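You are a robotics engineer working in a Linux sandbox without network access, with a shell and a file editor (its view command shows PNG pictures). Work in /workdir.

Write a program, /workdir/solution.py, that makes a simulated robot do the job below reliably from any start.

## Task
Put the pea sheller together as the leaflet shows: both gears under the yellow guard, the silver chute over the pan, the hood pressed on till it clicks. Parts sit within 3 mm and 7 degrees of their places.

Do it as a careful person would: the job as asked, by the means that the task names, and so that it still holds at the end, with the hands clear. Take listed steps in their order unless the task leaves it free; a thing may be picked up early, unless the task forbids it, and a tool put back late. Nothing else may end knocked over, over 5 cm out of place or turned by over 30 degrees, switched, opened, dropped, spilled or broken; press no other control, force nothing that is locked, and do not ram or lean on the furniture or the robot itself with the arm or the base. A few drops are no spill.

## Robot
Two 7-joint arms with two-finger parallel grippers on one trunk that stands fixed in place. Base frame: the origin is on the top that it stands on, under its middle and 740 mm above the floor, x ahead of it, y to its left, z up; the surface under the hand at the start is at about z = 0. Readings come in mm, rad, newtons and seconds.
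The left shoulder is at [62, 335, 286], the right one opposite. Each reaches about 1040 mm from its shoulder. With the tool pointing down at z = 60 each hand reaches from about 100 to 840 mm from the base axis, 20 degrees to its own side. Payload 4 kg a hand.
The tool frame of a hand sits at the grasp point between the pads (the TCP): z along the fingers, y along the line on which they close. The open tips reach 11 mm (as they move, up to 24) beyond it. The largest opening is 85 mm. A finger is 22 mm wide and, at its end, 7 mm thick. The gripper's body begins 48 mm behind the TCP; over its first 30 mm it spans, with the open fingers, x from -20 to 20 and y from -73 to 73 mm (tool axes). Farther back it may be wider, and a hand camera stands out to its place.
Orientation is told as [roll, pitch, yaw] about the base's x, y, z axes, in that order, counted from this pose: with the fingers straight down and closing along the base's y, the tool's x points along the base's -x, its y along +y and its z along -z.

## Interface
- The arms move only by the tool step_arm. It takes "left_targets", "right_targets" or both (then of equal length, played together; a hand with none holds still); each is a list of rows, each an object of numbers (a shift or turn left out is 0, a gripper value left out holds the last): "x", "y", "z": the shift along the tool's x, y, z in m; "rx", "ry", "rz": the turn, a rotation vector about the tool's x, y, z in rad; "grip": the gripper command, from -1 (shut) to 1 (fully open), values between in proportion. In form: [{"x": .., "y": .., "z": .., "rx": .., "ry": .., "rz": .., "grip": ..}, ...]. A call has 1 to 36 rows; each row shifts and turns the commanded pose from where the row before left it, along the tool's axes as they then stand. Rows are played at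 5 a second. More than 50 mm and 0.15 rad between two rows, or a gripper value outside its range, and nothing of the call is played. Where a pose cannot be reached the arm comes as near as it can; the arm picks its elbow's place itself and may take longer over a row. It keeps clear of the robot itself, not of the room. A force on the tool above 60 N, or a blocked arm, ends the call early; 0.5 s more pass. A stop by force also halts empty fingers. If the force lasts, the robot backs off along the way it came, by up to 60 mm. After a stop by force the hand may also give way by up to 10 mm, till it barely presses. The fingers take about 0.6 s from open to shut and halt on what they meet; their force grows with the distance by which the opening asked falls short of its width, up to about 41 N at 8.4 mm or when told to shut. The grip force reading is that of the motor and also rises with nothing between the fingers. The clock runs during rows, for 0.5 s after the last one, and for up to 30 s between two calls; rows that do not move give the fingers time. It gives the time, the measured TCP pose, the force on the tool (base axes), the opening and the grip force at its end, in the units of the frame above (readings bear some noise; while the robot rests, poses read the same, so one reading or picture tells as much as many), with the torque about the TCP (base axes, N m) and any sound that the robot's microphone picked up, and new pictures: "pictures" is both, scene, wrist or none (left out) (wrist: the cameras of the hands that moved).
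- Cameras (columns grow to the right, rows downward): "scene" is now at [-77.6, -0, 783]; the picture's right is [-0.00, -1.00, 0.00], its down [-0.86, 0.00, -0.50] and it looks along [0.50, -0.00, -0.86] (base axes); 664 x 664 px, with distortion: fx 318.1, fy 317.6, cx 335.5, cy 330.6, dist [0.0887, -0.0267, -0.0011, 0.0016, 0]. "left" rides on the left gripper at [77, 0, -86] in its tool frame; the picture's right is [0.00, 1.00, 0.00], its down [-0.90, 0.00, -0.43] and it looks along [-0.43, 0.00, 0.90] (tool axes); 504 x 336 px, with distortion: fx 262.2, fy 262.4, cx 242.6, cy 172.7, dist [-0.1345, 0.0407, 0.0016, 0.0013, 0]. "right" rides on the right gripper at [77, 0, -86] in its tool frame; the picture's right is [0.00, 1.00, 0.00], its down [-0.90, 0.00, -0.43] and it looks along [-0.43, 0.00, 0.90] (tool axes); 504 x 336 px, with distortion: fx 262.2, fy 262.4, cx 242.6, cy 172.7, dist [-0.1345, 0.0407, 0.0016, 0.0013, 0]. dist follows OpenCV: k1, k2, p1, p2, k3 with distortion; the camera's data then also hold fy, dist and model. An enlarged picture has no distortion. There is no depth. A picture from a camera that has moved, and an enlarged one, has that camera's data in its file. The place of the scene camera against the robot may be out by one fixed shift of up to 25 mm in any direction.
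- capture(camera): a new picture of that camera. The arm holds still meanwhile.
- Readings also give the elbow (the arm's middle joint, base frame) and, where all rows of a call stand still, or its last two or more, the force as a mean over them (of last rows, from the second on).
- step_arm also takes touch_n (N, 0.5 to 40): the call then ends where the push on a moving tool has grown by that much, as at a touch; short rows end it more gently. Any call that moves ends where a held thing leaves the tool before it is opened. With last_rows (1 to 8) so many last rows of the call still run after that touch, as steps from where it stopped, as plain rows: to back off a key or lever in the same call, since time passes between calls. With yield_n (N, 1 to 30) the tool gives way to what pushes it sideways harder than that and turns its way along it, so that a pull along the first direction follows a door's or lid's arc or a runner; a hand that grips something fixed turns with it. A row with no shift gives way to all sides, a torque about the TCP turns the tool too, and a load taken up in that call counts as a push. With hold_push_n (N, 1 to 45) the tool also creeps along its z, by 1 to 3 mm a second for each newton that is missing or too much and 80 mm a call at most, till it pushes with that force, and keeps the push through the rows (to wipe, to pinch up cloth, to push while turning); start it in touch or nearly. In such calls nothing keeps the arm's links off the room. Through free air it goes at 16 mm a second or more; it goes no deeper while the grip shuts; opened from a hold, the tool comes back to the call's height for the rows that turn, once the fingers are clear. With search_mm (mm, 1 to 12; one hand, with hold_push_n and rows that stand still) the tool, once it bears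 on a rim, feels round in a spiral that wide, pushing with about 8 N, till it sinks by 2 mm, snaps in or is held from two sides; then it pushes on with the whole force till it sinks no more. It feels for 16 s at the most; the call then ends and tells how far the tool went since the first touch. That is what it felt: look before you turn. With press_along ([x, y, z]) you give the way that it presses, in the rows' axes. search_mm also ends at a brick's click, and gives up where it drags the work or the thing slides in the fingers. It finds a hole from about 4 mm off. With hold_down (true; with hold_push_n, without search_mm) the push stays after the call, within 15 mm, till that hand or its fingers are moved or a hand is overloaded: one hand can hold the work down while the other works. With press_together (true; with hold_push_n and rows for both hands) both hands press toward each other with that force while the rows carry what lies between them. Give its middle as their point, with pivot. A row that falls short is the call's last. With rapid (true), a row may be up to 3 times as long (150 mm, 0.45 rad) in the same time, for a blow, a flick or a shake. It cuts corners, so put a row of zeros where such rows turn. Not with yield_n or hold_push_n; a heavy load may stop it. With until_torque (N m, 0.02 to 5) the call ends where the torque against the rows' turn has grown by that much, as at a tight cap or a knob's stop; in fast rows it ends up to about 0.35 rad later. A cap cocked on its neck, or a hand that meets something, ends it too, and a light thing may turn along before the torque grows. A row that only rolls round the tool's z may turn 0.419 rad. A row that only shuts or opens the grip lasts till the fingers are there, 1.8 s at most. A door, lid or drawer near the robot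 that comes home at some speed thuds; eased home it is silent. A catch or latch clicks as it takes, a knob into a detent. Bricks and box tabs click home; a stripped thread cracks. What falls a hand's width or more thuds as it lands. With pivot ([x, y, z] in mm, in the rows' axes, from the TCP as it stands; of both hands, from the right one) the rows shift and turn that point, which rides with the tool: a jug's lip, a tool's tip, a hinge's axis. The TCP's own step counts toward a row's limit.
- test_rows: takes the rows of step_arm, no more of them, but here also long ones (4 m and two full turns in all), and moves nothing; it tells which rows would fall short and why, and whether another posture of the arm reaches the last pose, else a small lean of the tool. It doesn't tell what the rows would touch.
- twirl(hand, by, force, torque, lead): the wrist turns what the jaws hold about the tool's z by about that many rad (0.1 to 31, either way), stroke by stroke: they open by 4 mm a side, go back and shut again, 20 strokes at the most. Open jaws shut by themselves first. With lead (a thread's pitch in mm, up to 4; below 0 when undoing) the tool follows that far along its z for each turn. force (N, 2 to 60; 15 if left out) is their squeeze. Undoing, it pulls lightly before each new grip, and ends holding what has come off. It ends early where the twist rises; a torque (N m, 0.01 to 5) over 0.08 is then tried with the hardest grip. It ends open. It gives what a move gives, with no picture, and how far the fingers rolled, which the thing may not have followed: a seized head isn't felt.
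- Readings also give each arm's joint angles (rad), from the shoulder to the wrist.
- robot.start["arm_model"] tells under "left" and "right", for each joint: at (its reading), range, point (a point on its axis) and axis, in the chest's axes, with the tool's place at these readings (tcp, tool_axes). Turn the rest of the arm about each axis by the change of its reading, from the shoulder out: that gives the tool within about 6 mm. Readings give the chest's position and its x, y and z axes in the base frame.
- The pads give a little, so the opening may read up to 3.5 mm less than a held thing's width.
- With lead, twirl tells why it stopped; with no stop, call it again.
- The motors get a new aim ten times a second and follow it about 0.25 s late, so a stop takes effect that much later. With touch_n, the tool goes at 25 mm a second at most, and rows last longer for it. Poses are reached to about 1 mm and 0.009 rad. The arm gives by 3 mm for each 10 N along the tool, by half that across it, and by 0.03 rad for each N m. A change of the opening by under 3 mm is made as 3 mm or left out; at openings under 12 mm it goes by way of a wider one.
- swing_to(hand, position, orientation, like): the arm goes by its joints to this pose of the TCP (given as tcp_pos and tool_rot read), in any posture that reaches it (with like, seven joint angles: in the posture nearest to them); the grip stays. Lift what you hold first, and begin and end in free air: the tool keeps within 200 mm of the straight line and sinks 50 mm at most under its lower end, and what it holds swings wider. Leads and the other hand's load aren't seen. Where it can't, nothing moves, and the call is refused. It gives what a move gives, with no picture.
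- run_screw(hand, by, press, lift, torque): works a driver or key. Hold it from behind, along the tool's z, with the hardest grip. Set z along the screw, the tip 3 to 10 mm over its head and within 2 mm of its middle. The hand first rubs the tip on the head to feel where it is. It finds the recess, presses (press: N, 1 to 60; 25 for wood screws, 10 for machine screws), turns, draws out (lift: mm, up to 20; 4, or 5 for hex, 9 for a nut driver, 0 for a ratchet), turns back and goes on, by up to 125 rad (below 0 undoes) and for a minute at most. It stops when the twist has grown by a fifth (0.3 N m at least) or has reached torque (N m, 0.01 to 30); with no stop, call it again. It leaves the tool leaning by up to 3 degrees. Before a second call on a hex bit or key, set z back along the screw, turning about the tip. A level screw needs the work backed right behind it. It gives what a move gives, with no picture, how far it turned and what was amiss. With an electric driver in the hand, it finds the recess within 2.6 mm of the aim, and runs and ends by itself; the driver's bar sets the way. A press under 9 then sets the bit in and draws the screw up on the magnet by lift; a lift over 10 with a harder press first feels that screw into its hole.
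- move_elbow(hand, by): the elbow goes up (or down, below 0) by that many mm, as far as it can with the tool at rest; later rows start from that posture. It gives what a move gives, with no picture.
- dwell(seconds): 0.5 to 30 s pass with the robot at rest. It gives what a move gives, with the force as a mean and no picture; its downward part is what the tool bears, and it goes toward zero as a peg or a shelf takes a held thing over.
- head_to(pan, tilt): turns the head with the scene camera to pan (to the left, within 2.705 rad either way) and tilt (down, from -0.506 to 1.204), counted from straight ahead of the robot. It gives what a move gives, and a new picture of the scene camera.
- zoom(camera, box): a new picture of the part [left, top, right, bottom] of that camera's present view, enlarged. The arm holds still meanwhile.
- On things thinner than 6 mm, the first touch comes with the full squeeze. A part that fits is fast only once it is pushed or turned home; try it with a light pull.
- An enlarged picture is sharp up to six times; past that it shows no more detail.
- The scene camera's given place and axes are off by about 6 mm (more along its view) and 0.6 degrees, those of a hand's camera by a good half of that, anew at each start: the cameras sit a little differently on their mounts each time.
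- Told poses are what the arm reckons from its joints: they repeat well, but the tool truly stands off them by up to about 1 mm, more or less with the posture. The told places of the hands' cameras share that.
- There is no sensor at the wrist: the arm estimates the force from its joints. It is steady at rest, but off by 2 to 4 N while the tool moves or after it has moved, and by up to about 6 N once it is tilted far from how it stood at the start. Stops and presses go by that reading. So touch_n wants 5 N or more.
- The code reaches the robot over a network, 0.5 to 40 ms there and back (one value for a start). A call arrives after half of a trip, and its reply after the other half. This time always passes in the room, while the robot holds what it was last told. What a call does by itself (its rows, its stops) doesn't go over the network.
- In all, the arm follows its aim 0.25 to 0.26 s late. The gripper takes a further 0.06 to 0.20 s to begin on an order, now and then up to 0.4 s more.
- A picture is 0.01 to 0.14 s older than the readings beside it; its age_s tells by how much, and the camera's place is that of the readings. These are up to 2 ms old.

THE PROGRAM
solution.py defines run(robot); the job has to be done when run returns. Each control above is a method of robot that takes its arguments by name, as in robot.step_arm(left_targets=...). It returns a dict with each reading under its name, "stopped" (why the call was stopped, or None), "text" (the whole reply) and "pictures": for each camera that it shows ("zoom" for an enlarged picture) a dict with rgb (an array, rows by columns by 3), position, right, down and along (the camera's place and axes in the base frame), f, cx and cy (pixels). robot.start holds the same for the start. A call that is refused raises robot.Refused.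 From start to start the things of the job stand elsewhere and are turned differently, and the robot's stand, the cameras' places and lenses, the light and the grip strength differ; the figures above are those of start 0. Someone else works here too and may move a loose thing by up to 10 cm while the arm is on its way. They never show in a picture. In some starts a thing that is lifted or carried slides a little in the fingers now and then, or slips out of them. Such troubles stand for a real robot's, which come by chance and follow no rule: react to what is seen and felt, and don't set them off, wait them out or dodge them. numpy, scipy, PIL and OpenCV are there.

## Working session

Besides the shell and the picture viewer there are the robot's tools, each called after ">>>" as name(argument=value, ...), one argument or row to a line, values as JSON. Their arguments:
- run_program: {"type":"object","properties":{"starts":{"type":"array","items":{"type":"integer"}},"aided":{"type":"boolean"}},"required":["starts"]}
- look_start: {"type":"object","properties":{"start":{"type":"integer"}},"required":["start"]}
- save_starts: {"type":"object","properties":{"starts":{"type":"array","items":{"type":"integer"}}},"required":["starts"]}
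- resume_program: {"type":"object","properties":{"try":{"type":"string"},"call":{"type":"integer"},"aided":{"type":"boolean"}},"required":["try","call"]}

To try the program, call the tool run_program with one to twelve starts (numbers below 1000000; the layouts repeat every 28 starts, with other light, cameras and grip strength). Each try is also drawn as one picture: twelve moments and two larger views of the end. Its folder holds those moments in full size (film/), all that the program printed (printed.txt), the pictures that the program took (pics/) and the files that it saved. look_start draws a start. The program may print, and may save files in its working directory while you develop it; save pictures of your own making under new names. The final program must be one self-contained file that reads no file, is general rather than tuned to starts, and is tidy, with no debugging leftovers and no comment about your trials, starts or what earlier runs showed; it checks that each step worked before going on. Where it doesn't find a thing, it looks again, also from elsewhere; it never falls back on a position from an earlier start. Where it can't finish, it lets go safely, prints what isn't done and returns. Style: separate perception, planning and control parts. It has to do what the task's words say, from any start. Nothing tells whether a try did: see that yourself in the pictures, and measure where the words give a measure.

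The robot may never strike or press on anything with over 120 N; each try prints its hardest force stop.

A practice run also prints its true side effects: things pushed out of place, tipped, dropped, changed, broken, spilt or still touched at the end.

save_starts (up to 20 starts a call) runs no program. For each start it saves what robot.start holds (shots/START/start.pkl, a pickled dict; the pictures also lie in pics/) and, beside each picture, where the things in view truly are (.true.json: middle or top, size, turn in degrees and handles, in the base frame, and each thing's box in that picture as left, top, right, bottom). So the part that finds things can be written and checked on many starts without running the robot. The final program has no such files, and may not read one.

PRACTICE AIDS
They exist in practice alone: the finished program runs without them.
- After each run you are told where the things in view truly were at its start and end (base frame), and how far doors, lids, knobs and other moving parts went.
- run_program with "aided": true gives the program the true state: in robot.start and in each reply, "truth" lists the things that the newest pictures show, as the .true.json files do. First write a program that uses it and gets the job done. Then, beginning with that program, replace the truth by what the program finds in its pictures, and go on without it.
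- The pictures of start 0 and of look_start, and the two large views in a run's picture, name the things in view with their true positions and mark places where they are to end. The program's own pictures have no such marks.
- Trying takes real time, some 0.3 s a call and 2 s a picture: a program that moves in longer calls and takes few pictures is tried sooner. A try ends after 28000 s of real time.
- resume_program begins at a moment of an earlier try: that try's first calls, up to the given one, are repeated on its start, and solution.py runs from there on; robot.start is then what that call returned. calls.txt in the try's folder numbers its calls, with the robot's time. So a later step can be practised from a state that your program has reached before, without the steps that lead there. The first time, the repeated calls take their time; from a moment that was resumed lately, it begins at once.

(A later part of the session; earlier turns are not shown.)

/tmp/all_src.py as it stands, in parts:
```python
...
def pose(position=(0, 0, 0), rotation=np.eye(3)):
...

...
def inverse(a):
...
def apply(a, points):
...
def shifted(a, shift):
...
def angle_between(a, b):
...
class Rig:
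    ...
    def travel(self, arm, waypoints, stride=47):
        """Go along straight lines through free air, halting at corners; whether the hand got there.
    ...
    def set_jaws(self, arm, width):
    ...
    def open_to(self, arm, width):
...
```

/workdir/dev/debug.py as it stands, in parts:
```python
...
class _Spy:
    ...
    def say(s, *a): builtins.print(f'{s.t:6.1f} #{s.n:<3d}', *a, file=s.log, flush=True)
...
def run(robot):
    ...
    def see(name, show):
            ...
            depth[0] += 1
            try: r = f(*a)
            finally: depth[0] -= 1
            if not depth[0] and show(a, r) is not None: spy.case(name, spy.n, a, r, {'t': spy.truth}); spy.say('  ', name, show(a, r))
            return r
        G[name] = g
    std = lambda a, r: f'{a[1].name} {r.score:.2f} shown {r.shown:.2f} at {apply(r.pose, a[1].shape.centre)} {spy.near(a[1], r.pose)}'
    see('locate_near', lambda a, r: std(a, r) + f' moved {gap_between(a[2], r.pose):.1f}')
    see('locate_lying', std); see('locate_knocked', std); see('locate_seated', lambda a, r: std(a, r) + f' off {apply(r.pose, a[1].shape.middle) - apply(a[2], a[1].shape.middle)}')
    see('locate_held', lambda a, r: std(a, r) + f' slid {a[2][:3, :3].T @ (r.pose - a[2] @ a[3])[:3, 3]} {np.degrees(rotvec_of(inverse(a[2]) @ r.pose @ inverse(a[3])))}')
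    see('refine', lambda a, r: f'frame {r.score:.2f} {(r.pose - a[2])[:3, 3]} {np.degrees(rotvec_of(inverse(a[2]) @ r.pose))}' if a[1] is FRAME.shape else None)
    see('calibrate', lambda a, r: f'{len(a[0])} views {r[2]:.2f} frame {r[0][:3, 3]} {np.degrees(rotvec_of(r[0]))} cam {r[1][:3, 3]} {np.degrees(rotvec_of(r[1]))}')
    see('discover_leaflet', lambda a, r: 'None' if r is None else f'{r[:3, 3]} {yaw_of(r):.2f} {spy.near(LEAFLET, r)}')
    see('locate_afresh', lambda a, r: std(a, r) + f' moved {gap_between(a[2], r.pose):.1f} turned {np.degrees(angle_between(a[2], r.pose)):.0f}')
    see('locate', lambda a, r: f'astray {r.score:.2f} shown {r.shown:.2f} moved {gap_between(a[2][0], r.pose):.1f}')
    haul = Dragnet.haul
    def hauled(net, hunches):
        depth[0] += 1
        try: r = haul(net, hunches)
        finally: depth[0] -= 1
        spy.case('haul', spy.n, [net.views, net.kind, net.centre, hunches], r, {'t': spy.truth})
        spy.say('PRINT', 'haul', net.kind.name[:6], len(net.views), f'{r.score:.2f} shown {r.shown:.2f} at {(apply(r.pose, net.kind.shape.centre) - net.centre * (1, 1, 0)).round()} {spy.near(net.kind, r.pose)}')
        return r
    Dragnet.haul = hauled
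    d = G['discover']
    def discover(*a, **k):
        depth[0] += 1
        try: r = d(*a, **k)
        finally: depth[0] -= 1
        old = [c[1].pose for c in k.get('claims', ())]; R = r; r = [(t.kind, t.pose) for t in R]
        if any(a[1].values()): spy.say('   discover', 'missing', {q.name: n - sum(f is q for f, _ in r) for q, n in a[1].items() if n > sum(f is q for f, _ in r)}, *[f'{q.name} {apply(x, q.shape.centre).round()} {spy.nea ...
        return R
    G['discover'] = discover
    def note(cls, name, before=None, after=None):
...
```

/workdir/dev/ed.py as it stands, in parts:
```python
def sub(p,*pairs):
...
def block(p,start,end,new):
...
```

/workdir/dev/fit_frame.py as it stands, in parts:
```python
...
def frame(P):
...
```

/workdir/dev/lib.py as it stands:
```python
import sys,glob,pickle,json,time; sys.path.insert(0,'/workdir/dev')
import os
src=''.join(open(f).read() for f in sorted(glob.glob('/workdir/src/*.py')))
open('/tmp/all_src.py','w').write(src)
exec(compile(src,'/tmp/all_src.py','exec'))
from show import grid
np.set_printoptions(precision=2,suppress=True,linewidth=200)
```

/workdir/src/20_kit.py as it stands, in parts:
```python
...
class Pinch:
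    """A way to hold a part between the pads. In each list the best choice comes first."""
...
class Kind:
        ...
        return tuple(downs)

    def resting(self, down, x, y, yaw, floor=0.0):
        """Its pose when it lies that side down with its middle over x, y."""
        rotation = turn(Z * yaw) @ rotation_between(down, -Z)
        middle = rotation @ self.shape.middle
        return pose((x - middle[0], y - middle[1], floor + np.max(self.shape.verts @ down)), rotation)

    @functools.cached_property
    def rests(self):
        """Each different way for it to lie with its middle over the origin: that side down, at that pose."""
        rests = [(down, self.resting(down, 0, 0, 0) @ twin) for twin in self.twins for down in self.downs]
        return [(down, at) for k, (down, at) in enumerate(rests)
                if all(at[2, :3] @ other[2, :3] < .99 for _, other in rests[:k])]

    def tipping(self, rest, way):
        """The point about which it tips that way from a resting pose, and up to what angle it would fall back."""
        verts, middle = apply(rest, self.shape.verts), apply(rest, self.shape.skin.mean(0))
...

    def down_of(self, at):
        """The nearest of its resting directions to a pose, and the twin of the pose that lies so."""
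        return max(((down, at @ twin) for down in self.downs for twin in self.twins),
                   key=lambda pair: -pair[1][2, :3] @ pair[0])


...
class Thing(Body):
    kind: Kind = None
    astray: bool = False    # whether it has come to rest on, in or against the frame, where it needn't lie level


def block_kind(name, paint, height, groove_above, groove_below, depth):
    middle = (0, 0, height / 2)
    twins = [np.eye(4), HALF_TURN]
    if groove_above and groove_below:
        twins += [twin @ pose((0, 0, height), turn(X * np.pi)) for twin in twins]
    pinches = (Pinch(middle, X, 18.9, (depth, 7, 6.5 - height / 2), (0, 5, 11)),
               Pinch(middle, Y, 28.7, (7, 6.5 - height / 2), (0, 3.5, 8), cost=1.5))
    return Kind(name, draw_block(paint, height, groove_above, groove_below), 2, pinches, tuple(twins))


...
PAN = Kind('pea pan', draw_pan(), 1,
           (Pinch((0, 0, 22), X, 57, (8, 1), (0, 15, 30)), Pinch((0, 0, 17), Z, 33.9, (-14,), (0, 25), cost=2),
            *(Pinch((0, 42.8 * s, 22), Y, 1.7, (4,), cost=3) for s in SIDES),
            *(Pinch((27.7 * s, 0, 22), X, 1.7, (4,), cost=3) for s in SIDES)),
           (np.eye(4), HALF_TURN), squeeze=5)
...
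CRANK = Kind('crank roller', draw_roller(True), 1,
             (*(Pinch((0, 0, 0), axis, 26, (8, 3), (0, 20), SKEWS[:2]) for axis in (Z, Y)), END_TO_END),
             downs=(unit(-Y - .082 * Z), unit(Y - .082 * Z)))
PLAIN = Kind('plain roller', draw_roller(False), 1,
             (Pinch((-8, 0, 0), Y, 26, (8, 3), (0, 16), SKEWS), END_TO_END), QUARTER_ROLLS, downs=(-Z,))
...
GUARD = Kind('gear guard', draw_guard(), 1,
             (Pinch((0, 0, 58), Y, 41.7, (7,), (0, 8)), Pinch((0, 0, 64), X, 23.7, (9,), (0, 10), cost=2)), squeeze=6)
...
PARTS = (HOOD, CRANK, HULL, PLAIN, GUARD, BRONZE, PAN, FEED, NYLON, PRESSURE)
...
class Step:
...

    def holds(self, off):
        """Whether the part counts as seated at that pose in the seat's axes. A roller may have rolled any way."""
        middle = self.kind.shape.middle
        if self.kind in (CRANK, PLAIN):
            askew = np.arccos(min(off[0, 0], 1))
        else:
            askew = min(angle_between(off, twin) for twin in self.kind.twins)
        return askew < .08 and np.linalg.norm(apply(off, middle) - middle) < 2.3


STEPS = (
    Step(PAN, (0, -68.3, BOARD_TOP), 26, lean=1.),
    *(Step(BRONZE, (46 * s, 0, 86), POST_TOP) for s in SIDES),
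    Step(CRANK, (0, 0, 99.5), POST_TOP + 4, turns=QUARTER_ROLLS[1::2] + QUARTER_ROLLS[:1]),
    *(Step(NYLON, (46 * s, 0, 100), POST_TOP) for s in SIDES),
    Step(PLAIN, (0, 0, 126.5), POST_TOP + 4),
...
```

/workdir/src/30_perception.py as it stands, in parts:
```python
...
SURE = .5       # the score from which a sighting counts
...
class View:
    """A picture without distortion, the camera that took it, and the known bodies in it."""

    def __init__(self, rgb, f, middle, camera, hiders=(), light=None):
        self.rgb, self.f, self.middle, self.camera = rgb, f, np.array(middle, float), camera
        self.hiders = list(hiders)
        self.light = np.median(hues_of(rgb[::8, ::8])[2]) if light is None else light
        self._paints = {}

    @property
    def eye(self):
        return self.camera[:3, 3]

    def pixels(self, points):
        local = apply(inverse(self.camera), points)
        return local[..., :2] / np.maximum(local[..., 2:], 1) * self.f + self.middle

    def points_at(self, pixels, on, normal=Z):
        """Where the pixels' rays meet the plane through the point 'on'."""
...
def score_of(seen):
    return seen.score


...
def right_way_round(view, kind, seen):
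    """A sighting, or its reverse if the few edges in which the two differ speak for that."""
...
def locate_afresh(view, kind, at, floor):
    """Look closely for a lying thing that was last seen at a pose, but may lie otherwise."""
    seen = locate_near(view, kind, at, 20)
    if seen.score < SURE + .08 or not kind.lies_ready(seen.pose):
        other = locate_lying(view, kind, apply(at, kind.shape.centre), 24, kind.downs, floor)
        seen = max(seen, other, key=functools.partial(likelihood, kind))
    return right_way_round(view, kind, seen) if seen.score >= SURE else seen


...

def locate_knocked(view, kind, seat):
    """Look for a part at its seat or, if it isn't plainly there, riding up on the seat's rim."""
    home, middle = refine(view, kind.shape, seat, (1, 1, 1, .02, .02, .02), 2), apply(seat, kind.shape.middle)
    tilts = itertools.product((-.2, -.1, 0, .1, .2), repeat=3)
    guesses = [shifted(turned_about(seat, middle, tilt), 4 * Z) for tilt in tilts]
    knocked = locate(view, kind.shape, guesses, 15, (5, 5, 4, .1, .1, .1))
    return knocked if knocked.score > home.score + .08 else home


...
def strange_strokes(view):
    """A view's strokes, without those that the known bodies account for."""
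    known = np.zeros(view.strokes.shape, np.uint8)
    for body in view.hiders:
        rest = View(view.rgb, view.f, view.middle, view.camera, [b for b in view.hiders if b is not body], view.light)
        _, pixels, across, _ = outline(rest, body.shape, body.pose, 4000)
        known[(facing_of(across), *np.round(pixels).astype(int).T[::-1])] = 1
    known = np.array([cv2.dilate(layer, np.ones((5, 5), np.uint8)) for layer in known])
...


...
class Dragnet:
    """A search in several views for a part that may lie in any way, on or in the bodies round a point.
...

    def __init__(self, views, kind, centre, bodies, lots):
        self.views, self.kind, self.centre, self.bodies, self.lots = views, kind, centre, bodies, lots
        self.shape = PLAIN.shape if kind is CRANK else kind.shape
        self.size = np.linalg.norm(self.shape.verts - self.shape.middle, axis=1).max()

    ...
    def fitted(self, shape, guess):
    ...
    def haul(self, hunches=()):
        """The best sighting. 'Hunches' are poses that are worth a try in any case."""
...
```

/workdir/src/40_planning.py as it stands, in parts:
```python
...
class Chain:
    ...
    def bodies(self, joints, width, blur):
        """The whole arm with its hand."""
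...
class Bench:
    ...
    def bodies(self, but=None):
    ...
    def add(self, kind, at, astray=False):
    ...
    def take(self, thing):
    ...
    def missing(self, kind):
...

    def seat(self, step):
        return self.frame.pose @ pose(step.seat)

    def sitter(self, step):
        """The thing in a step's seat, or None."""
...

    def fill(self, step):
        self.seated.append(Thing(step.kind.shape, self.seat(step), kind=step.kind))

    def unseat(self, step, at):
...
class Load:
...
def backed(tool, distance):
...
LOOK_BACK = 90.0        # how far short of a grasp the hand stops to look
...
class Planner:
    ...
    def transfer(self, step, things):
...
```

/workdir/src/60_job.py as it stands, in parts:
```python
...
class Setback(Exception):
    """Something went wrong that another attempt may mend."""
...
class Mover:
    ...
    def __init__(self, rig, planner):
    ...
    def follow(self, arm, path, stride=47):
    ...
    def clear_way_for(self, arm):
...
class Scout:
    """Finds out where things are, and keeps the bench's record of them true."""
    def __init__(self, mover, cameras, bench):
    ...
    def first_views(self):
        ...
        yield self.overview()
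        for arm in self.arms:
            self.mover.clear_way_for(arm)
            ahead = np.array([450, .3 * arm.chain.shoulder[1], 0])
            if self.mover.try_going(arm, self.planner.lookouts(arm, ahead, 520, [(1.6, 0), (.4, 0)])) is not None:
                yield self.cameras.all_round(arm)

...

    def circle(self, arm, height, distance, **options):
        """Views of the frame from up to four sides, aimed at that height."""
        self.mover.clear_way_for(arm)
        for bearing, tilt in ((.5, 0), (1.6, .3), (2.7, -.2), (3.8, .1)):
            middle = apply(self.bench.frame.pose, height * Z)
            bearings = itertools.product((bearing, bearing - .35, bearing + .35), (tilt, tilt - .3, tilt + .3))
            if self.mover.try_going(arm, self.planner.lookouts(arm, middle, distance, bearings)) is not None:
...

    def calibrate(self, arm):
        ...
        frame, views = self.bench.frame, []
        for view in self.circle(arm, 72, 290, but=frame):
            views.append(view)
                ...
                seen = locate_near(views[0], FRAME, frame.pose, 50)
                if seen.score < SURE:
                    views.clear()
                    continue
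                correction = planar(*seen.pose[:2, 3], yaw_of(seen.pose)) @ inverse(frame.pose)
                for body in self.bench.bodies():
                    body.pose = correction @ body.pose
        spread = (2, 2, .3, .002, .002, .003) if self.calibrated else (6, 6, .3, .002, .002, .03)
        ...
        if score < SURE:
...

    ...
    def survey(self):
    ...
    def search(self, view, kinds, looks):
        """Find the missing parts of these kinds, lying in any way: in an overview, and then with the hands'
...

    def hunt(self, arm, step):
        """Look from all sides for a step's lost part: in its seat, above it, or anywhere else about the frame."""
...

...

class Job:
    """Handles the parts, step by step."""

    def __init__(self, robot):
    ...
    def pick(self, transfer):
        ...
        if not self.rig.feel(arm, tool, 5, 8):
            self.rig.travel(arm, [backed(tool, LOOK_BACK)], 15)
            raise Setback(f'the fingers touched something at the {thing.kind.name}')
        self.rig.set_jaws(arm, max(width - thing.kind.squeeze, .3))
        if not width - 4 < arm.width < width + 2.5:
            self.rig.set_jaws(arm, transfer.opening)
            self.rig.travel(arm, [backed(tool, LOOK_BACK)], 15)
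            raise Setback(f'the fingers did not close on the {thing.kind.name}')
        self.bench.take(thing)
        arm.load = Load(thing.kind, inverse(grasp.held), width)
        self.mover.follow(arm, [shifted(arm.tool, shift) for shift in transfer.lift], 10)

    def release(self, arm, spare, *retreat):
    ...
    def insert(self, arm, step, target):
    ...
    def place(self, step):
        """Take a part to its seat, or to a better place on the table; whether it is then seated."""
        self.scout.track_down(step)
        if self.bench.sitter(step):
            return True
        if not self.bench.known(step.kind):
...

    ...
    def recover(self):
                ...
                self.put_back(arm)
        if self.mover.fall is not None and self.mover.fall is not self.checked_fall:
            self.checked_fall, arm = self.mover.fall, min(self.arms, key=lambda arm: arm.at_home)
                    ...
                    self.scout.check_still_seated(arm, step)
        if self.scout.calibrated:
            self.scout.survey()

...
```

```bash
cd /workdir; grep -n "#1[45][0-9]\|#19[0-9]\|#21[0-9]" runs/020_start116/log.txt | cut -c1-200 | head -50; echo; grep "#3[12][0-9]\|#33[0-9]" runs/020_start118/log.txt | cut -c1-220 | head -40
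```

```text
118: 216.2 #140    travel right True to [490.26 -29.23 181.2 ] off [ 0.17  0.01 -0.6 ] 0.2 w 25.2
119: 216.2 #141    locate_held crank roller 0.83 shown 0.53 at [505.41  -4.1  165.5 ] err [ 0.41 -0.1   0.5 ] yaw -0.4 tilt 90.3/92 slid [ 0.9   0.68 -0.7 ] [-0.17 -0.3   0.15]
120: 216.2 #141    refine frame 0.77 [ 0.02 -0.05  0.01] [-0.   -0.   -0.03]
121: 218.9 #142    travel right True to [491.25 -29.95 170.49] off [ 0.37  0.47 -0.29] 0.3 w 25.2
122: 222.8 #143    feel True off [-0.13  0.57  1.31] F [-0.9 -0.7  0.9]
123: 222.8 #143 release 
124: 226.3 #145    travel right True to [491.12 -29.38 201.8 ] off [0.4 0.9 0.4] 0.2 w 34.4
125: 226.3 #146    locate_seated crank roller 0.71 shown 0.99 at [506.45 -29.32  75.39] err [ 0.45 -0.32  0.39] yaw -0.0 tilt 0.2/1 off [ 0.5  -0.09  0.25]
126: 226.3 #146 fit ==== 4 nylon bearing
127: 231.3 #149    travel right True to [214.58 -15.29 129.  ] off [-0.66 -0.09 -0.  ] 0.2 w 41.2
128: 231.3 #150    locate_afresh nylon bearing 0.90 shown 1.00 at [215.39 -14.8   13.5 ] err [0.39 1.2  0.5 ] yaw -0.4 tilt 0.0/0 moved 1.0 turned 0
129: 231.3 #151 pick right nylon bearing final=True pinch 0 lean 0 skew 0.0 open 41
130: 232.7 #152    travel right True to [215.39 -14.8  114.  ] off [ 0.32  0.32 -0.4 ] 0.2 w 41.2
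131: 236.2 #153    feel True off [ 0.02 -0.08 -0.2 ] F [ 0.   1.  -0.5]
132: 238.6 #155    travel right True to [215.32 -14.88  63.8 ] off [0.1 0.4 0.2] 0.0 w 18.8
133: 238.6 #155    pick width 18.8/18.9 q [ 0.74  0.58 -0.5   2.13  0.52  0.55  2.14]
134: 245.4 #157    STOP stopped in row 31 (right hand): the held thing left the tool; the commanded pose is now the measured one [('right_force', [-1.0, -0.2, -1.6])]
135: 245.4 #157    EXTRA {'heard': 'thud', 'stopped in row 31 (right hand)': 'the held thing left the tool; the commanded pose is now the measured one'}
136: 245.4 #157    travel right False to [444.25 -29.18 200.17] off [-89.44   6.1   11.03] 118.3 w 10.1
137: 245.4 #157 PRINT Setback: the nylon bearing slipped out of the fingers.
138: 245.4 #157 recover 
139: 245.4 #157 face 
140: 251.7 #159    travel right True to [507.73 -88.86 155.83] off [ 0.08 -0.23 -0.23] 0.2 w 10.4
156: 279.8 #192 PRINT haul nylon  4 0.65 shown 0.76 at [-139.    8.   10.] err [ 0.79  1.3  -0.19] yaw 18.9 tilt 89.3/90
157: 279.8 #193    test: left hand would fall short: row 2, 5, 6, 7, 8 (row 2: the arm would meet the other arm; short by 13.0 mm and 0.0 rad; no clear posture reaches the las
158: 301.5 #195    travel right True to [409.02 -89.42 521.91] off [-0.1   0.04 -0.01] 0.2 w 10.1
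159: 301.5 #195 settle right [ 0.62  0.1   0.03  1.1  -0.01  1.65  1.58]
160: 303.7 #196    settle [ 0.16  0.1   0.08  1.1  -0.02  1.66  1.59]
161: 308.9 #198    travel left True to [ 227.86 -196.54  129.  ] off [-3.56  0.84  0.8 ] 0.3 w 40.9
162: 308.9 #199    locate_afresh nylon bearing 0.89 shown 1.00 at [ 228.57 -196.93   13.5 ] err [0.57 1.07 0.5 ] yaw -0.1 tilt 0.0/0 moved 0.8 turned 0
174: 328.0 #211    travel left True to [444.18 -29.14 220.6 ] off [ 1.   0.6 -0.4] 0.0 w 26.3
175: 328.0 #212    locate_seated nylon bearing 0.93 shown 0.66 at [444.65 -29.68 114.52] err [0.65 0.32 1.52] yaw 0.1 tilt 0.4/0 off [ 0.38 -0.52  0.85]
176: 328.0 #212 fit ==== 5 nylon bearing
177: 328.0 #212 inspect 
178: 328.0 #212 face 
179: 334.9 #214    travel left True to [336.98  -3.6  131.5 ] off [ 0.2   0.76 -0.6 ] 0.4 w 26.3
180: 334.9 #215    locate astray 0.81 shown 1.00 moved 0.8
181: 334.9 #216 PRINT Setback: there is no way to take the nylon bearing.
182: 334.9 #216 recover 
183: 334.9 #216 survey 
184: 340.4 #218    travel left True to [409.    89.56 522.02] off [-0.42  1.2   0.48] 0.2 w 26.3
185: 340.4 #218 settle left [ 0.05  0.14 -0.69  1.09  0.12  1.66  1.48]
186: 342.8 #219    settle [ 0.04  0.1  -0.07  1.1   0.01  1.65  1.56]

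 493.5 #311    travel right True to [ 748.7  -308.37  132.2 ] off [-0.82 -0.41 -1.3 ] 0.5 w 31.9
 493.5 #312    locate_afresh hood 0.76 shown 0.96 at [ 751.43 -309.32   15.5 ] err [ 0.43 -0.32 -0.5 ] yaw -0.4 tilt 0.0/0 moved 2.9 turned 0
 493.5 #313 pick right hood final=True pinch 0 lean 0 skew 0.0 open 32
 494.8 #314    travel right True to [ 751.43 -309.32  117.2 ] off [-0.85 -0.36  0.1 ] 0.3 w 31.9
 498.5 #315    feel True off [-0.85 -0.46 -0.8 ] F [2.9 0.9 2.1]
 500.9 #317    travel right True to [ 750.68 -309.78   66.7 ] off [-0.7  0.  -0.3] 0.1 w 10.1
 500.9 #317    pick width 10.1/10.1 q [-0.02  1.18 -0.16  0.64  0.16  1.34  2.52]
 505.0 #319 PRINT PROVOKED hood [ 29. -31. 214.]
 506.1 #320    travel right False to [490.28 -29.67 203.65] off [-0.79 -0.82 10.55] 0.3 w 0.0
 506.1 #320 PRINT Setback: the hood slipped out of the fingers.
 506.1 #320 recover 
 506.1 #320 face 
 515.5 #323    travel right True to [ 520.14 -152.2   140.47] off [-0.36 -0.39 -0.57] 0.2 w 0.0
 515.5 #324    locate_knocked pea pan 0.83 shown 0.74 at [493.25 -99.28  41.98] err [ 3.25 -2.28  6.98] yaw -0.3 tilt 4.4/0
 515.5 #324 face 
 521.4 #326    travel right True to [434.39 -17.23 231.83] off [ 0.09 -0.55 -0.63] 0.1 w 0.0
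 521.4 #327    locate_knocked gear guard 0.98 shown 0.43 at [424.91 -25.33 108.64] err [ 5.91  4.67 -1.36] yaw -0.6 tilt 10.7/0
 521.4 #327 survey 
 531.0 #330    travel right True to [408.84 -89.31 521.78] off [-0.06 -0.37 -0.48] 0.2 w 0.0
 531.0 #330 settle right [ 0.88  0.1   0.34  1.11 -0.04  1.65  1.61]
 533.9 #331    settle [ 0.17  0.1   0.09  1.1  -0.02  1.66  1.59]
 533.9 #335    overview None
 533.9 #335    locate_near frame 0.68 shown 0.69 at [489.86 -54.62  74.19]  moved 0.6
 533.9 #335    discover_leaflet [806.77 214.22  -0.  ] 0.10 
 533.9 #335    discover missing {}
 533.9 #335    discover missing {'hood': 1}
 533.9 #335 inspect 
 533.9 #335 face 
 557.9 #337    travel right True to [ 475.53 -159.28  147.33] off [-0.05 -0.   -0.73] 0.3 w 0.0
 557.9 #338    locate astray 0.82 shown 0.69 moved 5.6
```

```bash
cd /workdir; grep "#3[1-7][0-9]" runs/020_start113/log.txt | grep -v "travel\|settle" | cut -c1-220 | head -50; cat dev/replay.py dev/cases.py
```

```text
 498.8 #310 PRINT PROVOKED hood [ 75.   8. 215.]
 499.7 #311 PRINT Setback: the hood slipped out of the fingers.
 499.7 #311 recover 
 499.7 #311 face 
 503.9 #314    locate_knocked pea pan 0.89 shown 0.83 at [390.11 -98.91  35.92] err [-0.89  0.09  0.92] yaw -0.1 tilt 0.3/0
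 503.9 #314 face 
 516.6 #318    locate_knocked gear guard 0.90 shown 0.84 at [318.42 -30.22 109.9 ] err [-0.58 -0.22 -0.1 ] yaw 0.3 tilt 0.8/0
 516.6 #318 survey 
 524.0 #325    overview None
 524.0 #325    locate_near frame 0.78 shown 0.56 at [390.09 -55.54  72.99]  moved 0.9
 524.0 #325    discover_leaflet [623.46 312.38   0.03] 0.07 
 524.0 #325    discover missing {'roller rest': 1}
 524.0 #325    discover missing {} hood [628. -45.  16.] err [ 13.22  -4.15 -12.5 ] yaw -10.9 tilt 0.0/14;
 531.4 #328    locate_afresh hood 0.48 shown 1.00 at [615.87 -43.1   15.5 ] err [  0.87  -2.1  -12.5 ] yaw 0.1 tilt 0.0/14 moved 12.5 turned 11
 531.4 #328 PRINT Setback: the hood is not where it was seen.
 531.4 #328 recover 
 531.4 #328 survey 
 538.4 #335    overview None
 538.4 #335    locate_near frame 0.78 shown 0.58 at [389.83 -55.45  73.64]  moved 0.2
 538.4 #335    discover_leaflet [623.49 312.43   0.02] 0.07 
 538.4 #335    discover missing {'roller rest': 1}
 538.4 #335    discover missing {} hood [627. -43.  16.] err [ 11.83  -1.56 -12.5 ] yaw -11.0 tilt 0.0/14;
 545.3 #338    locate_afresh hood 0.47 shown 0.98 at [616.45 -46.12  15.5 ] err [  1.45  -5.12 -12.5 ] yaw 0.1 tilt 0.0/14 moved 11.0 turned 11
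 545.3 #338 PRINT Setback: the hood is not where it was seen.
 545.3 #338 recover 
 545.3 #338 survey 
 552.5 #345    overview None
 552.5 #345    locate_near frame 0.79 shown 0.59 at [389.65 -55.4   73.86]  moved 0.1
 552.5 #345    discover_leaflet [623.51 312.37   0.02] 0.07 
 552.5 #345    discover missing {'roller rest': 1}
 552.5 #345    discover missing {} hood [627. -43.  16.] err [ 11.93  -1.77 -12.5 ] yaw -10.9 tilt 0.0/14;
 559.8 #348    locate_afresh hood 0.52 shown 0.99 at [616.49 -46.18  15.5 ] err [  1.49  -5.18 -12.5 ] yaw 0.1 tilt 0.0/14 moved 11.0 turned 11
 559.8 #349 pick right hood final=True pinch 0 lean 0 skew 0.0 open 32
 567.0 #351    STOP stopped in row 15 (right hand): the force on the tool changed by as much as was asked; the commanded pose now lies on the row's line, as far along as the tool got [('right_force', [0.4, -0.1, 1.4])]
 567.0 #351    EXTRA {'stopped in row 15 (right hand)': "the force on the tool changed by as much as was asked; the commanded pose now lies on the row's line, as far along as the tool got"}
 567.0 #351    feel False off [ 0.33 -0.57 10.2 ] F [ 0.4 -0.1  1.4]
 569.0 #352 PRINT Setback: the fingers touched something at the hood.
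 569.0 #352 recover 
 569.0 #352 survey 
 575.0 #359    overview None
 575.0 #359    locate_near frame 0.78 shown 0.59 at [389.71 -55.44  73.77]  moved 0.0
 575.0 #359    discover_leaflet [623.54 312.41   0.02] 0.07 
 575.0 #359    discover missing {'roller rest': 1}
 575.0 #359    discover missing {} hood [627. -43.  16.] err [ 11.92  -1.65 -12.5 ] yaw -10.9 tilt 0.0/14;
 582.7 #362    locate_afresh hood 0.46 shown 1.00 at [616.2  -43.24  15.5 ] err [  1.2   -2.24 -12.5 ] yaw 0.2 tilt 0.0/14 moved 10.7 turned 11
 582.7 #362 PRINT Setback: the hood is not where it was seen.
 582.7 #362 recover 
 582.7 #362 survey 
 590.4 #369    overview None
 590.4 #369    locate_near frame 0.78 shown 0.59 at [389.61 -55.44  73.94]  moved 0.2
from cases import *
from t2 import calls
_load=lib._load
from mock import Mock
from why import topview
import collections
def replay(run,call=None,index=None):
    st=pickle.load(open(f'/workdir/runs/{run}/start.pkl','rb')); rob=Mock(0,st); job=lib.Job(rob); states=[]
    for f in glob.glob(f'/workdir/runs/{run}/state*.pkl'): states.append((int(f.split('state')[-1][:-4]),next(_load(f))))
    states.sort(key=lambda s:s[0]); S=[s for i,s in states if (i<=index if index is not None else s[0]<=call)]
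    if S:
        n,frame,job.bench.loose,job.bench.seated,ground,job.scout.cameras.errors=S[-1]; [a.correct(b) for a,b in zip(job.arms,job.scout.cameras.errors.pop('bias',np.zeros((2,3))))]; job.bench.frame,job.bench.ground=Body(frame.shape,frame.pose),list(ground); call=call or n
    else:
        c=cases(run,['calibrate'])[-1]; job.bench.frame=Body(FRAME.shape,c[3][0]); job.bench.ground+=list(apply(c[3][0],FRAME.shape.prisms[0].verts)[:,:2]); l=cases(run,['discover_leaflet'])[0][3]; job.bench.loose=[Thing(LEAFLET.shape,l,8,LEAFLET)]
    for k,name,kw,r in calls(run):
        if k<=call and 'left_tcp_pos' in r:
            for a in job.arms+list(rob.arms.values()): a.read(r); a.aim=a.tool
    return job
def explain(job,f):
    """why traces fail"""
    P=job.planner; C=collections.Counter(); o=P.trace
    def trace(arm,joints,way,obstacles,width=None,load=None,margin=0.):
        r=o(arm,joints,way,obstacles,width,load,margin)
        if r is None:
            why='?'
            for i,tool in enumerate([t for a,b in zip(way,way[1:]) for t in between(a,b,30,.15)]):
                q=arm.chain.follow(joints,tool)
                if q is None: why='reach q=%s'%joints.round(1); break
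                if arm.chain.slack(q)<.03<arm.chain.slack(joints): why='limit j%d'%(np.abs(q[:,None]-arm.chain.limits).min(1).argmin()+1); break
                if not P.limbs_clear(arm,q,obstacles): why='limbs '+('room' if not P.limbs_clear(arm,q,[]) else [getattr(getattr(b,'kind',None),'name','body') for b in obstacles if not P.limbs_clear(arm,q,[b])][0]); break
                if width is not None and P.hand_clearance(tool,width,obstacles+[arm.foot],load,150)<margin: why='hand '+([getattr(getattr(b,'kind',None),'name','body') for b in obstacles+[arm.foot] if P.hand_clearance(tool,width,[b],load,150)<margin]+['floor'])[0]; break
                joints=q
            C[arm.name[0],f'm{margin:.0f}',why if len(C)<12 else why.split(' q=')[0]]+=1
        else: C[arm.name[0],f'm{margin:.0f}','ok']+=1
        return r
    P.trace=trace
    for nm in('can_seat','opening_for','can_hold','carry','spots'):
        def mk(nm):
            oo=getattr(P,nm)
            def g(*a,**k):
                r=oo(*a,**k)
                if nm=='spots': r=list(itertools.islice(r,12))
                C[a[0].name[0],nm,bool(r)]+=1; return r
            setattr(P,nm,g)
        mk(nm)
    t0=time.process_time(); r=f(); print('  ->',bool(r),'%.1fs'%(time.process_time()-t0),'; '.join(f'{" ".join(map(str,k))}:{v}' for k,v in sorted(C.items(),key=str)))
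    for nm in('trace','can_seat','opening_for','can_hold','carry','spots'): delattr(P,nm)
    return r
import lib
from lib import *
lib.RESUME=lib.LAST=None
exec(open('/workdir/dev/debug.py').read().split('class _Spy')[0],lib.__dict__)
_load=lib._load
def cases(run,name=None): return [c for c in _load(f'/workdir/runs/{run}/cases.pkl') if name is None or c[0] in name]
def draw(v,items,s=1,hiders=False,size=None):
    if size: s=size/v.rgb.shape[1]
    im=cv2.resize((255*(v.rgb/255.)**.75).astype(np.uint8),None,fx=s,fy=s,interpolation=cv2.INTER_CUBIC if s>=1 else cv2.INTER_AREA)
    if hiders: items=[(b.shape,b.pose,'',(0,255,255)) for b in v.hiders]+list(items)
    for sh,T,lab,*col in items:
        if T is None: continue
        p,_=sh.edges_seen(apply(inverse(T),v.eye),900); p=apply(T,p); p=p[apply(inverse(v.camera),p)[:,2]>5]
        if not col and len(p): p=p[v.shows(p)]
        for u in (v.pixels(p)+.5)*s-.5:
            if np.abs(u).max()<9000: cv2.circle(im,(int(u[0]*16),int(u[1]*16)),8,col[0] if col else (255,0,255),-1,cv2.LINE_AA,4)
        if lab: cv2.putText(im,lab,(4,16),0,.5,(255,255,0),1,cv2.LINE_AA)
    return im
def show(c,run='',**k):
    name,n,a,r,t=c; lab=f'{run[4:]} #{n} {name[-6:]} '
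    if name in('overview','all_round'): return [draw(a[0],[],**k)]
    if name=='discover_leaflet': return [draw(a[0],[(LEAFLET.shape,r,lab)],**k)]
    if name=='calibrate': return [draw(View(v.rgb,v.f,v.middle,v.camera@r[1],v.hiders),[(FRAME.shape,r[0],lab)],**k) for v in a[0]]
    return [draw(a[0],[(getattr(a[1],'shape',a[1]),r.pose,lab+f'{r.score:.2f}')],**k)]
if __name__=='__main__':
    ims=[]
    for spec in sys.argv[2:]:
        run,_,cond=spec.partition(':'); run=os.path.basename(glob.glob(f'/workdir/runs/{run}')[-1])
        for c in cases(run):
            name,n=c[:2]; kind=getattr(c[2][1],'name','') if len(c[2])>1 else ''; score=getattr(c[3],'score',1)
            if not cond or eval(cond): ims+=show(c,run,**eval(f'dict({sys.argv[1]})'))
    grid(ims,min(len(ims),max(1,1560//ims[0].shape[1])),1,gamma=1)
```

```bash
cd /workdir/dev; python cases.py size=500 '020_start118:n in(324,327,338)' '020_start113:n==328' '020_start116:n==215' '020_start115:n==455 or n==311 and name!="haul"' 2>&1 | tail -3; grep "#33[5-9]\|#3[45][0-9]\|#36[01]" ../runs/020_start118/log.txt | grep -v "travel\|settle" | cut -c1-200
```

```text
 533.9 #335    overview None
 533.9 #335    locate_near frame 0.68 shown 0.69 at [489.86 -54.62  74.19]  moved 0.6
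 533.9 #335    discover_leaflet [806.77 214.22  -0.  ] 0.10 
 533.9 #335    discover missing {}
 533.9 #335    discover missing {'hood': 1}
 533.9 #335 inspect 
 533.9 #335 face 
 557.9 #338    locate astray 0.82 shown 0.69 moved 5.6
 582.6 #344    locate astray 0.85 shown 0.98 moved 10.9
 582.6 #345 pick right gear guard final=False pinch 0 lean 4 skew 0.0 open 64
 588.2 #347    feel True off [-0.24  0.4  -0.38] F [ 1.3 -0.1  1.8]
 591.1 #349    pick width 42.4/41.7 q [ 0.29  0.56 -0.65  1.69  0.44  0.97  2.05]
 591.1 #349 lay_down 
 594.0 #352    locate_held gear guard 0.97 shown 0.73 at [314.61 -39.6   55.69] err [0.61 0.4  0.69] yaw -0.1 tilt 3.5/3 slid [2.46 0.47 6.14] [0.06 3.71 0.06]
 598.2 #354    STOP stopped in row 6 (right hand): the force on the tool changed by as much as was asked; the commanded pose now lies on the row's line, as far along as the tool got [('right_force', [
 598.2 #354    EXTRA {'stopped in row 6 (right hand)': "the force on the tool changed by as much as was asked; the commanded pose now lies on the row's line, as far along as the tool got"}
 598.2 #354    feel False off [-0.1   0.2   1.58] F [ 1.3 -0.5  2.2]
 598.2 #354 release 
 600.6 #356 inspect 
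 600.6 #356 face 
 624.5 #360    locate astray 0.84 shown 0.86 moved 1.8
 624.5 #361 PRINT Setback: there is no way to take the pea pan.
 624.5 #361 recover 
 624.5 #361 survey 
```

View /workdir/view/a.png

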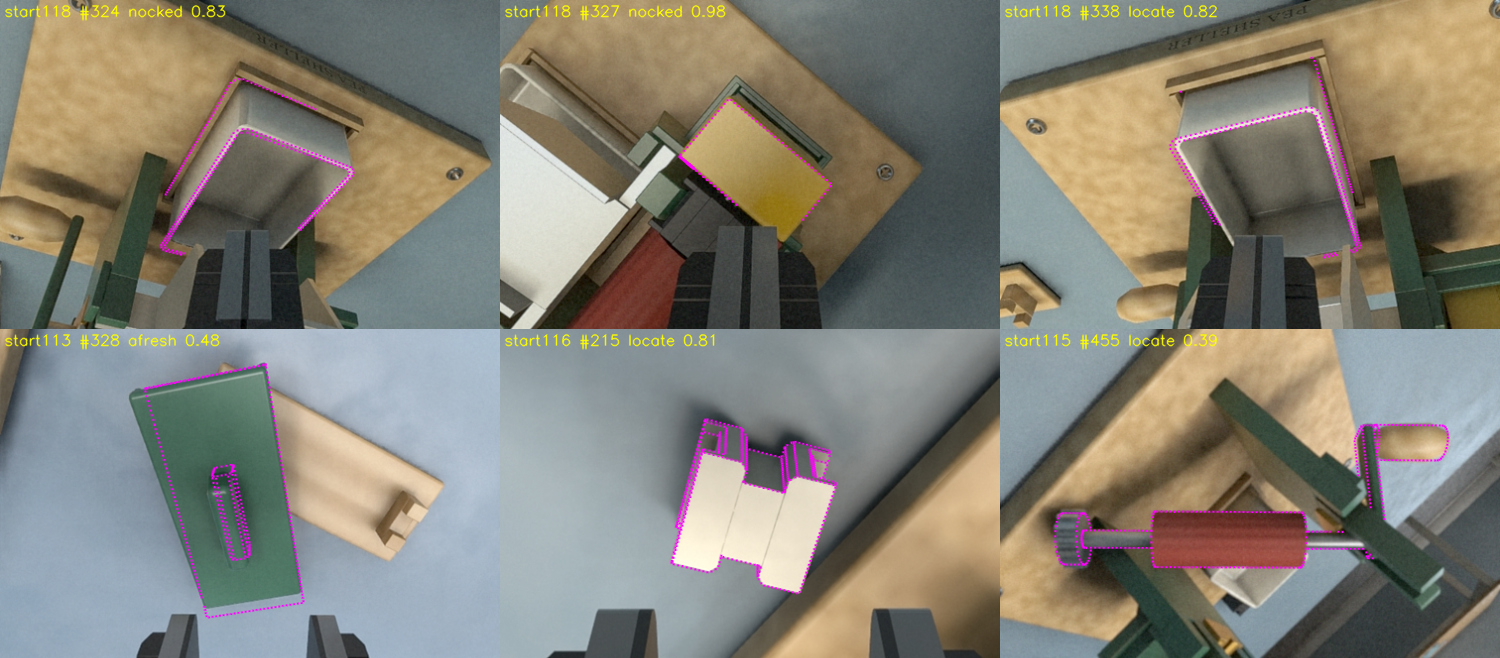

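```bash
cd /workdir; cat > /tmp/e3.py <<'EOF'
import sys; sys.path.insert(0,'/workdir/dev')
from ed import *
block('30_perception.py',"def locate_knocked(","@functools.cache\ndef aspects","")
sub('30_perception.py',
"    return right_way_round(view, kind, seen) if seen.score >= SURE else seen\n","    return seen\n")
sub('20_kit.py',
"""               Pinch(middle, Y, 28.7, (7, 6.5 - height / 2), (0, 3.5, 8), cost=1.5))
""","""               Pinch(middle, Y, 28.7, (7, 6.5 - height / 2), (0, 3.5, 8), cost=1.5),
               Pinch(middle, Z, height, (7, 0), (0, 8, 14), cost=3))
""",
"askew < .08 and np.linalg.norm(apply(off, middle) - middle) < 2.3","askew < .1 and np.linalg.norm(apply(off, middle) - middle) < 2.8",
"""    def down_of(self, at):""","""    def lies_flat(self, at):
        down, twin = self.down_of(at)
        return -twin[2, :3] @ down > .997 and apply(at, self.shape.verts)[:, 2].min() < 2.5

    def down_of(self, at):""",
"# whether it has come to rest on, in or against the frame, where it needn't lie level","# whether it rests on something else than the bare table")
sub('40_planning.py',
"""    def seat(self, step):""","""    def lost(self):
        \"\"\"The kinds of which one is missing that a hand may have had.\"\"\"
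        return [kind for kind in PARTS if self.missing(kind) and any(thing.kind is kind for thing in self.taken)]

    def seat(self, step):""")
block('60_job.py',"    def hunt(self, arm, step):","\n\nclass Job:",
'''    def doubt(self, arm, thing):
        """Forget a thing that wasn't as it was seen. If it lay astray, or has misled before, look all round there."""
        again = any(kind is thing.kind and np.linalg.norm(spot - thing.centre) < 25 for kind, spot in self.mirages)
        self.bench.loose.remove(thing)
        self.mirages.append((thing.kind, thing.centre))
        if again or thing.astray:
            self.hunt(arm, thing.centre, [thing.kind])

    def hunt(self, arm, point, kinds):
        """Look from all sides round a point for missing parts of these kinds, lying in any way, and then whether
        the parts that only stand in a low rim have been knocked out of it."""
        ground = point * (1, 1, 0)
        views = list(self.circle(arm, ground + 95 * Z, 310, fine=True))
        if len(views) < 2:
            return
        for kind in kinds:
            self.fish(Dragnet(views, kind, ground + 72 * Z, self.bench.bodies(), self.lots))
        for step in STEPS:
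            thing = self.bench.sitter(step)
            if thing and step.kind in (PAN, GUARD):
                self.recheck(Dragnet(views, step.kind, ground + 72 * Z, self.bench.bodies(thing), self.lots), step)

    def fish(self, net):
        """Enter in the record what a dragnet finds, which may have dropped into a seat or be caught above it."""
        steps = [step for step in STEPS if step.kind is net.kind and not self.bench.sitter(step)]
        seen = net.haul([shifted(self.bench.seat(step), Z * height) for step in steps for height in range(0, 65, 4)])
        if seen.score > SURE + .05:
            filled = [step for step in steps if self.bench.holds(step, seen.pose)]
            if filled:
                self.bench.fill(filled[0])
            else:
                self.bench.add(net.kind, seen.pose, astray=not net.kind.lies_flat(seen.pose))

    def recheck(self, net, step):
        """Take a part off the record of seated ones if the views plainly show it elsewhere, or its seat empty."""
        home = net.fitted(step.kind.shape, self.bench.seat(step))
        if home.shown < .25 or (home.score > SURE and self.bench.holds(step, home.pose)):
            return
        seen = net.haul([home.pose])
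        if seen.score > SURE + .1 and not self.bench.holds(step, seen.pose):
            self.bench.unseat(step, seen.pose)
        elif seen.score < SURE - .1:
            self.bench.seated.remove(self.bench.sitter(step))

    def track_down(self, kind):
        """Find a missing part: all over the table and then, if a hand has had one, about the frame."""
        self.search(self.survey(), [kind], 10)
        for arm in self.arms:
            if kind in self.bench.lost():
                self.hunt(arm, self.bench.frame.pose[:3, 3], [kind])
''')
sub('60_job.py',
"""    def circle(self, arm, height, distance, **options):
        \"\"\"Views of the frame from up to four sides, aimed at that height.\"\"\"
""","""    def circle(self, arm, middle, distance, **options):
        \"\"\"Views of the space round a point, from up to four sides.\"\"\"
""",
"            middle = apply(self.bench.frame.pose, height * Z)\n            bearings","            bearings",
"""        self.mover.clear_way_for(arm)
        for bearing, tilt in ((.5, 0), (1.6, .3), (2.7, -.2), (3.8, .1)):
""","""        self.mover.clear_way_for(arm)
        for bearing, tilt in ((.5, 0), (1.6, .3), (2.7, -.2), (3.8, .1)):
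            middle = apply(body.pose, height * Z)
""",
"def circle(self, arm, middle, distance, **options):\n        \"\"\"Views of the space round a point, from up to four sides.\"\"\"",
"def circle(self, arm, body, height, distance, **options):\n        \"\"\"Views from up to four sides of the space at that height over a body.\"\"\"",
"self.circle(arm, 72, 290, but=frame)","self.circle(arm, frame, 72, 290, but=frame)",
"""    def hunt(self, arm, point, kinds):
        \"\"\"Look from all sides round a point for missing parts of these kinds, lying in any way, and then whether
        the parts that only stand in a low rim have been knocked out of it.\"\"\"
        ground = point * (1, 1, 0)
        views = list(self.circle(arm, ground + 95 * Z, 310, fine=True))
        if len(views) < 2:
            return
        for kind in kinds:
            self.fish(Dragnet(views, kind, ground + 72 * Z, self.bench.bodies(), self.lots))
        for step in STEPS:
            thing = self.bench.sitter(step)
            if thing and step.kind in (PAN, GUARD):
                self.recheck(Dragnet(views, step.kind, ground + 72 * Z, self.bench.bodies(thing), self.lots), step)
""","""    def hunt(self, arm, body, kinds):
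        \"\"\"Look from all sides for missing parts of these kinds, lying in any way round where a body is or was, and
        then whether the parts that only stand in a low rim have been knocked out of it.\"\"\"
        views = list(self.circle(arm, body, 95 if body is self.bench.frame else body.centre[2], 310, fine=True))
        if len(views) < 2:
            return
        centre = np.r_[body.pose[:2, 3], 72]
        for kind in kinds:
            self.fish(Dragnet(views, kind, centre, self.bench.bodies(), self.lots))
        for step in STEPS:
            thing = self.bench.sitter(step)
            if thing and step.kind in (PAN, GUARD):
                self.recheck(Dragnet(views, step.kind, centre, self.bench.bodies(thing), self.lots), step)
""",
"            middle = apply(body.pose, height * Z)\n","            middle = np.r_[body.pose[:2, 3], height]\n",
"self.hunt(arm, thing.centre, [thing.kind])","self.hunt(arm, thing, [thing.kind])",
"self.hunt(arm, self.bench.frame.pose[:3, 3], [kind])","self.hunt(arm, self.bench.frame, [kind])",
"""        if seen.score < SURE:
            self.bench.loose.remove(thing)
            self.mirages.append((kind, thing.centre))
            raise Setback(f'the {kind.name} is not where it was seen')
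        thing.pose = seen.pose
""","""        if seen.score < SURE - .15 * thing.astray:
            self.doubt(arm, thing)
            raise Setback(f'the {kind.name} is not where it was seen')
        thing.pose = right_way_round(view, kind, seen).pose
""",
"""            self.rig.travel(arm, [backed(tool, LOOK_BACK)], 15)
            raise Setback(f'the fingers touched something at the {thing.kind.name}')
        self.rig.set_jaws(arm, max(width - thing.kind.squeeze, .3))
        if not width - 4 < arm.width < width + 2.5:
            self.rig.set_jaws(arm, transfer.opening)
            self.rig.travel(arm, [backed(tool, LOOK_BACK)], 15)
            raise Setback(f'the fingers did not close on the {thing.kind.name}')
        self.bench.take(thing)
        arm.load = Load(thing.kind, inverse(grasp.held), width)
        self.mover.follow(arm, [shifted(arm.tool, shift) for shift in transfer.lift], 10)
""","""            self.give_up(transfer, f'the fingers touched something at the {thing.kind.name}')
        self.rig.set_jaws(arm, max(width - thing.kind.squeeze, .3))
        if not width - 4 < arm.width < width + 2.5:
            self.give_up(transfer, f'the fingers did not close on the {thing.kind.name}')
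        self.bench.take(thing)
        arm.load = Load(thing.kind, inverse(grasp.held), width)
        self.mover.follow(arm, [shifted(arm.tool, shift) for shift in transfer.lift], 10)

    def give_up(self, transfer, reason):
        \"\"\"Draw back from a grasp that has failed.\"\"\"
        arm, thing = transfer.arm, transfer.thing
        self.rig.open_to(arm, transfer.opening)
        self.rig.travel(arm, [backed(thing.pose @ transfer.grasp.closing, LOOK_BACK)], 15)
        self.scout.doubt(arm, thing)
        raise Setback(reason)
""",
"""        self.scout.track_down(step)
        if self.bench.sitter(step):
""","""        if self.bench.missing(step.kind):
            self.scout.track_down(step.kind)
        if self.bench.sitter(step):
""")
block('60_job.py',"        if self.mover.fall is not None and self.mover.fall is not self.checked_fall:","        if self.scout.calibrated:\n            self.scout.survey()",
'''        fall, frame = self.mover.fall, self.bench.frame
        if fall is not self.checked_fall and np.linalg.norm((fall - frame.pose[:3, 3])[:2]) < 220:
            self.checked_fall = fall
            self.scout.hunt(min(self.arms, key=lambda arm: arm.at_home), frame, self.bench.lost())
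''')
block('20_kit.py',"\n    def holds(self, off):","\n\nSTEPS = (","")
sub('40_planning.py',
"""    def fill(self, step):""","""    def holds(self, step, at):
        \"\"\"Whether a step's part counts as seated at a pose. A roller may have rolled any way.\"\"\"
        off, middle = inverse(self.seat(step)) @ at, step.kind.shape.middle
        if step.kind in (CRANK, PLAIN):
            askew = np.arccos(np.clip(off[0, 0], -1, 1))
        else:
            askew = min(angle_between(off, twin) for twin in step.kind.twins)
        return askew < .1 and np.linalg.norm(apply(off, middle) - middle) < 2.8

    def fill(self, step):""")
sub('30_perception.py',
"""    def __init__(self, views, kind, centre, bodies, lots):
        self.views, self.kind, self.centre, self.bodies, self.lots = views, kind, centre, bodies, lots
""","""    def __init__(self, views, kind, centre, bodies, lots):
        self.views = [view.with_hiders(view.hiders + bodies) for view in views]
        self.kind, self.centre, self.bodies, self.lots = kind, centre, bodies, lots
""",
"""    @property
    def eye(self):""","""    def with_hiders(self, hiders):
        return View(self.rgb, self.f, self.middle, self.camera, hiders, self.light)

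    @property
    def eye(self):""",
"rest = View(view.rgb, view.f, view.middle, view.camera, [b for b in view.hiders if b is not body], view.light)",
"rest = view.with_hiders(other for other in view.hiders if other is not body)")
sub('60_job.py',
"""        centre = np.r_[body.pose[:2, 3], 72]
""","""        centre = np.r_[body.pose[:2, 3], 72]
        for view in views:
            view.hiders = [hider for hider in view.hiders if hider not in self.bench.bodies()]
""")
sub('/workdir/dev/debug.py',"see('locate_knocked', std); ","",
"    d = G['discover']\n","""    recheck = Scout.recheck
    def rechecked(sc, net, step):
        h = net.fitted(step.kind.shape, sc.bench.seat(step)); off = inverse(sc.bench.seat(step)) @ h.pose
        spy.say('PRINT', f'home {step.kind.name[:4]} {h.score:.2f}/{h.shown:.2f} {np.linalg.norm(apply(off, step.kind.shape.middle) - step.kind.shape.middle):.1f} {angle_between(off, np.eye(4)):.2f}')
        recheck(sc, net, step)
    Scout.recheck = rechecked
    d = G['discover']
""")
EOF
python /tmp/e3.py; sh dev/build.sh; sed -n '/def recover/,/def persist/p;/def hunt/,/def fish/p' src/60_job.py
```

```text
2722 solution.py
    def hunt(self, arm, body, kinds):
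        """Look from all sides for missing parts of these kinds, lying in any way round where a body is or was, and
        then whether the parts that only stand in a low rim have been knocked out of it."""
        views = list(self.circle(arm, body, 95 if body is self.bench.frame else body.centre[2], 310, fine=True))
        if len(views) < 2:
            return
        centre = np.r_[body.pose[:2, 3], 72]
        for view in views:
            view.hiders = [hider for hider in view.hiders if hider not in self.bench.bodies()]
        for kind in kinds:
            self.fish(Dragnet(views, kind, centre, self.bench.bodies(), self.lots))
        for step in STEPS:
            thing = self.bench.sitter(step)
            if thing and step.kind in (PAN, GUARD):
                self.recheck(Dragnet(views, step.kind, centre, self.bench.bodies(thing), self.lots), step)

    def fish(self, net):
    def recover(self):
        for arm in self.arms:
            if arm.load:
                self.put_back(arm)
        fall, frame = self.mover.fall, self.bench.frame
        if fall is not self.checked_fall and np.linalg.norm((fall - frame.pose[:3, 3])[:2]) < 220:
            self.checked_fall = fall
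            self.scout.hunt(min(self.arms, key=lambda arm: arm.at_home), frame, self.bench.lost())
        if self.scout.calibrated:
            self.scout.survey()

    def persist(self, tries, action, *arguments):
```

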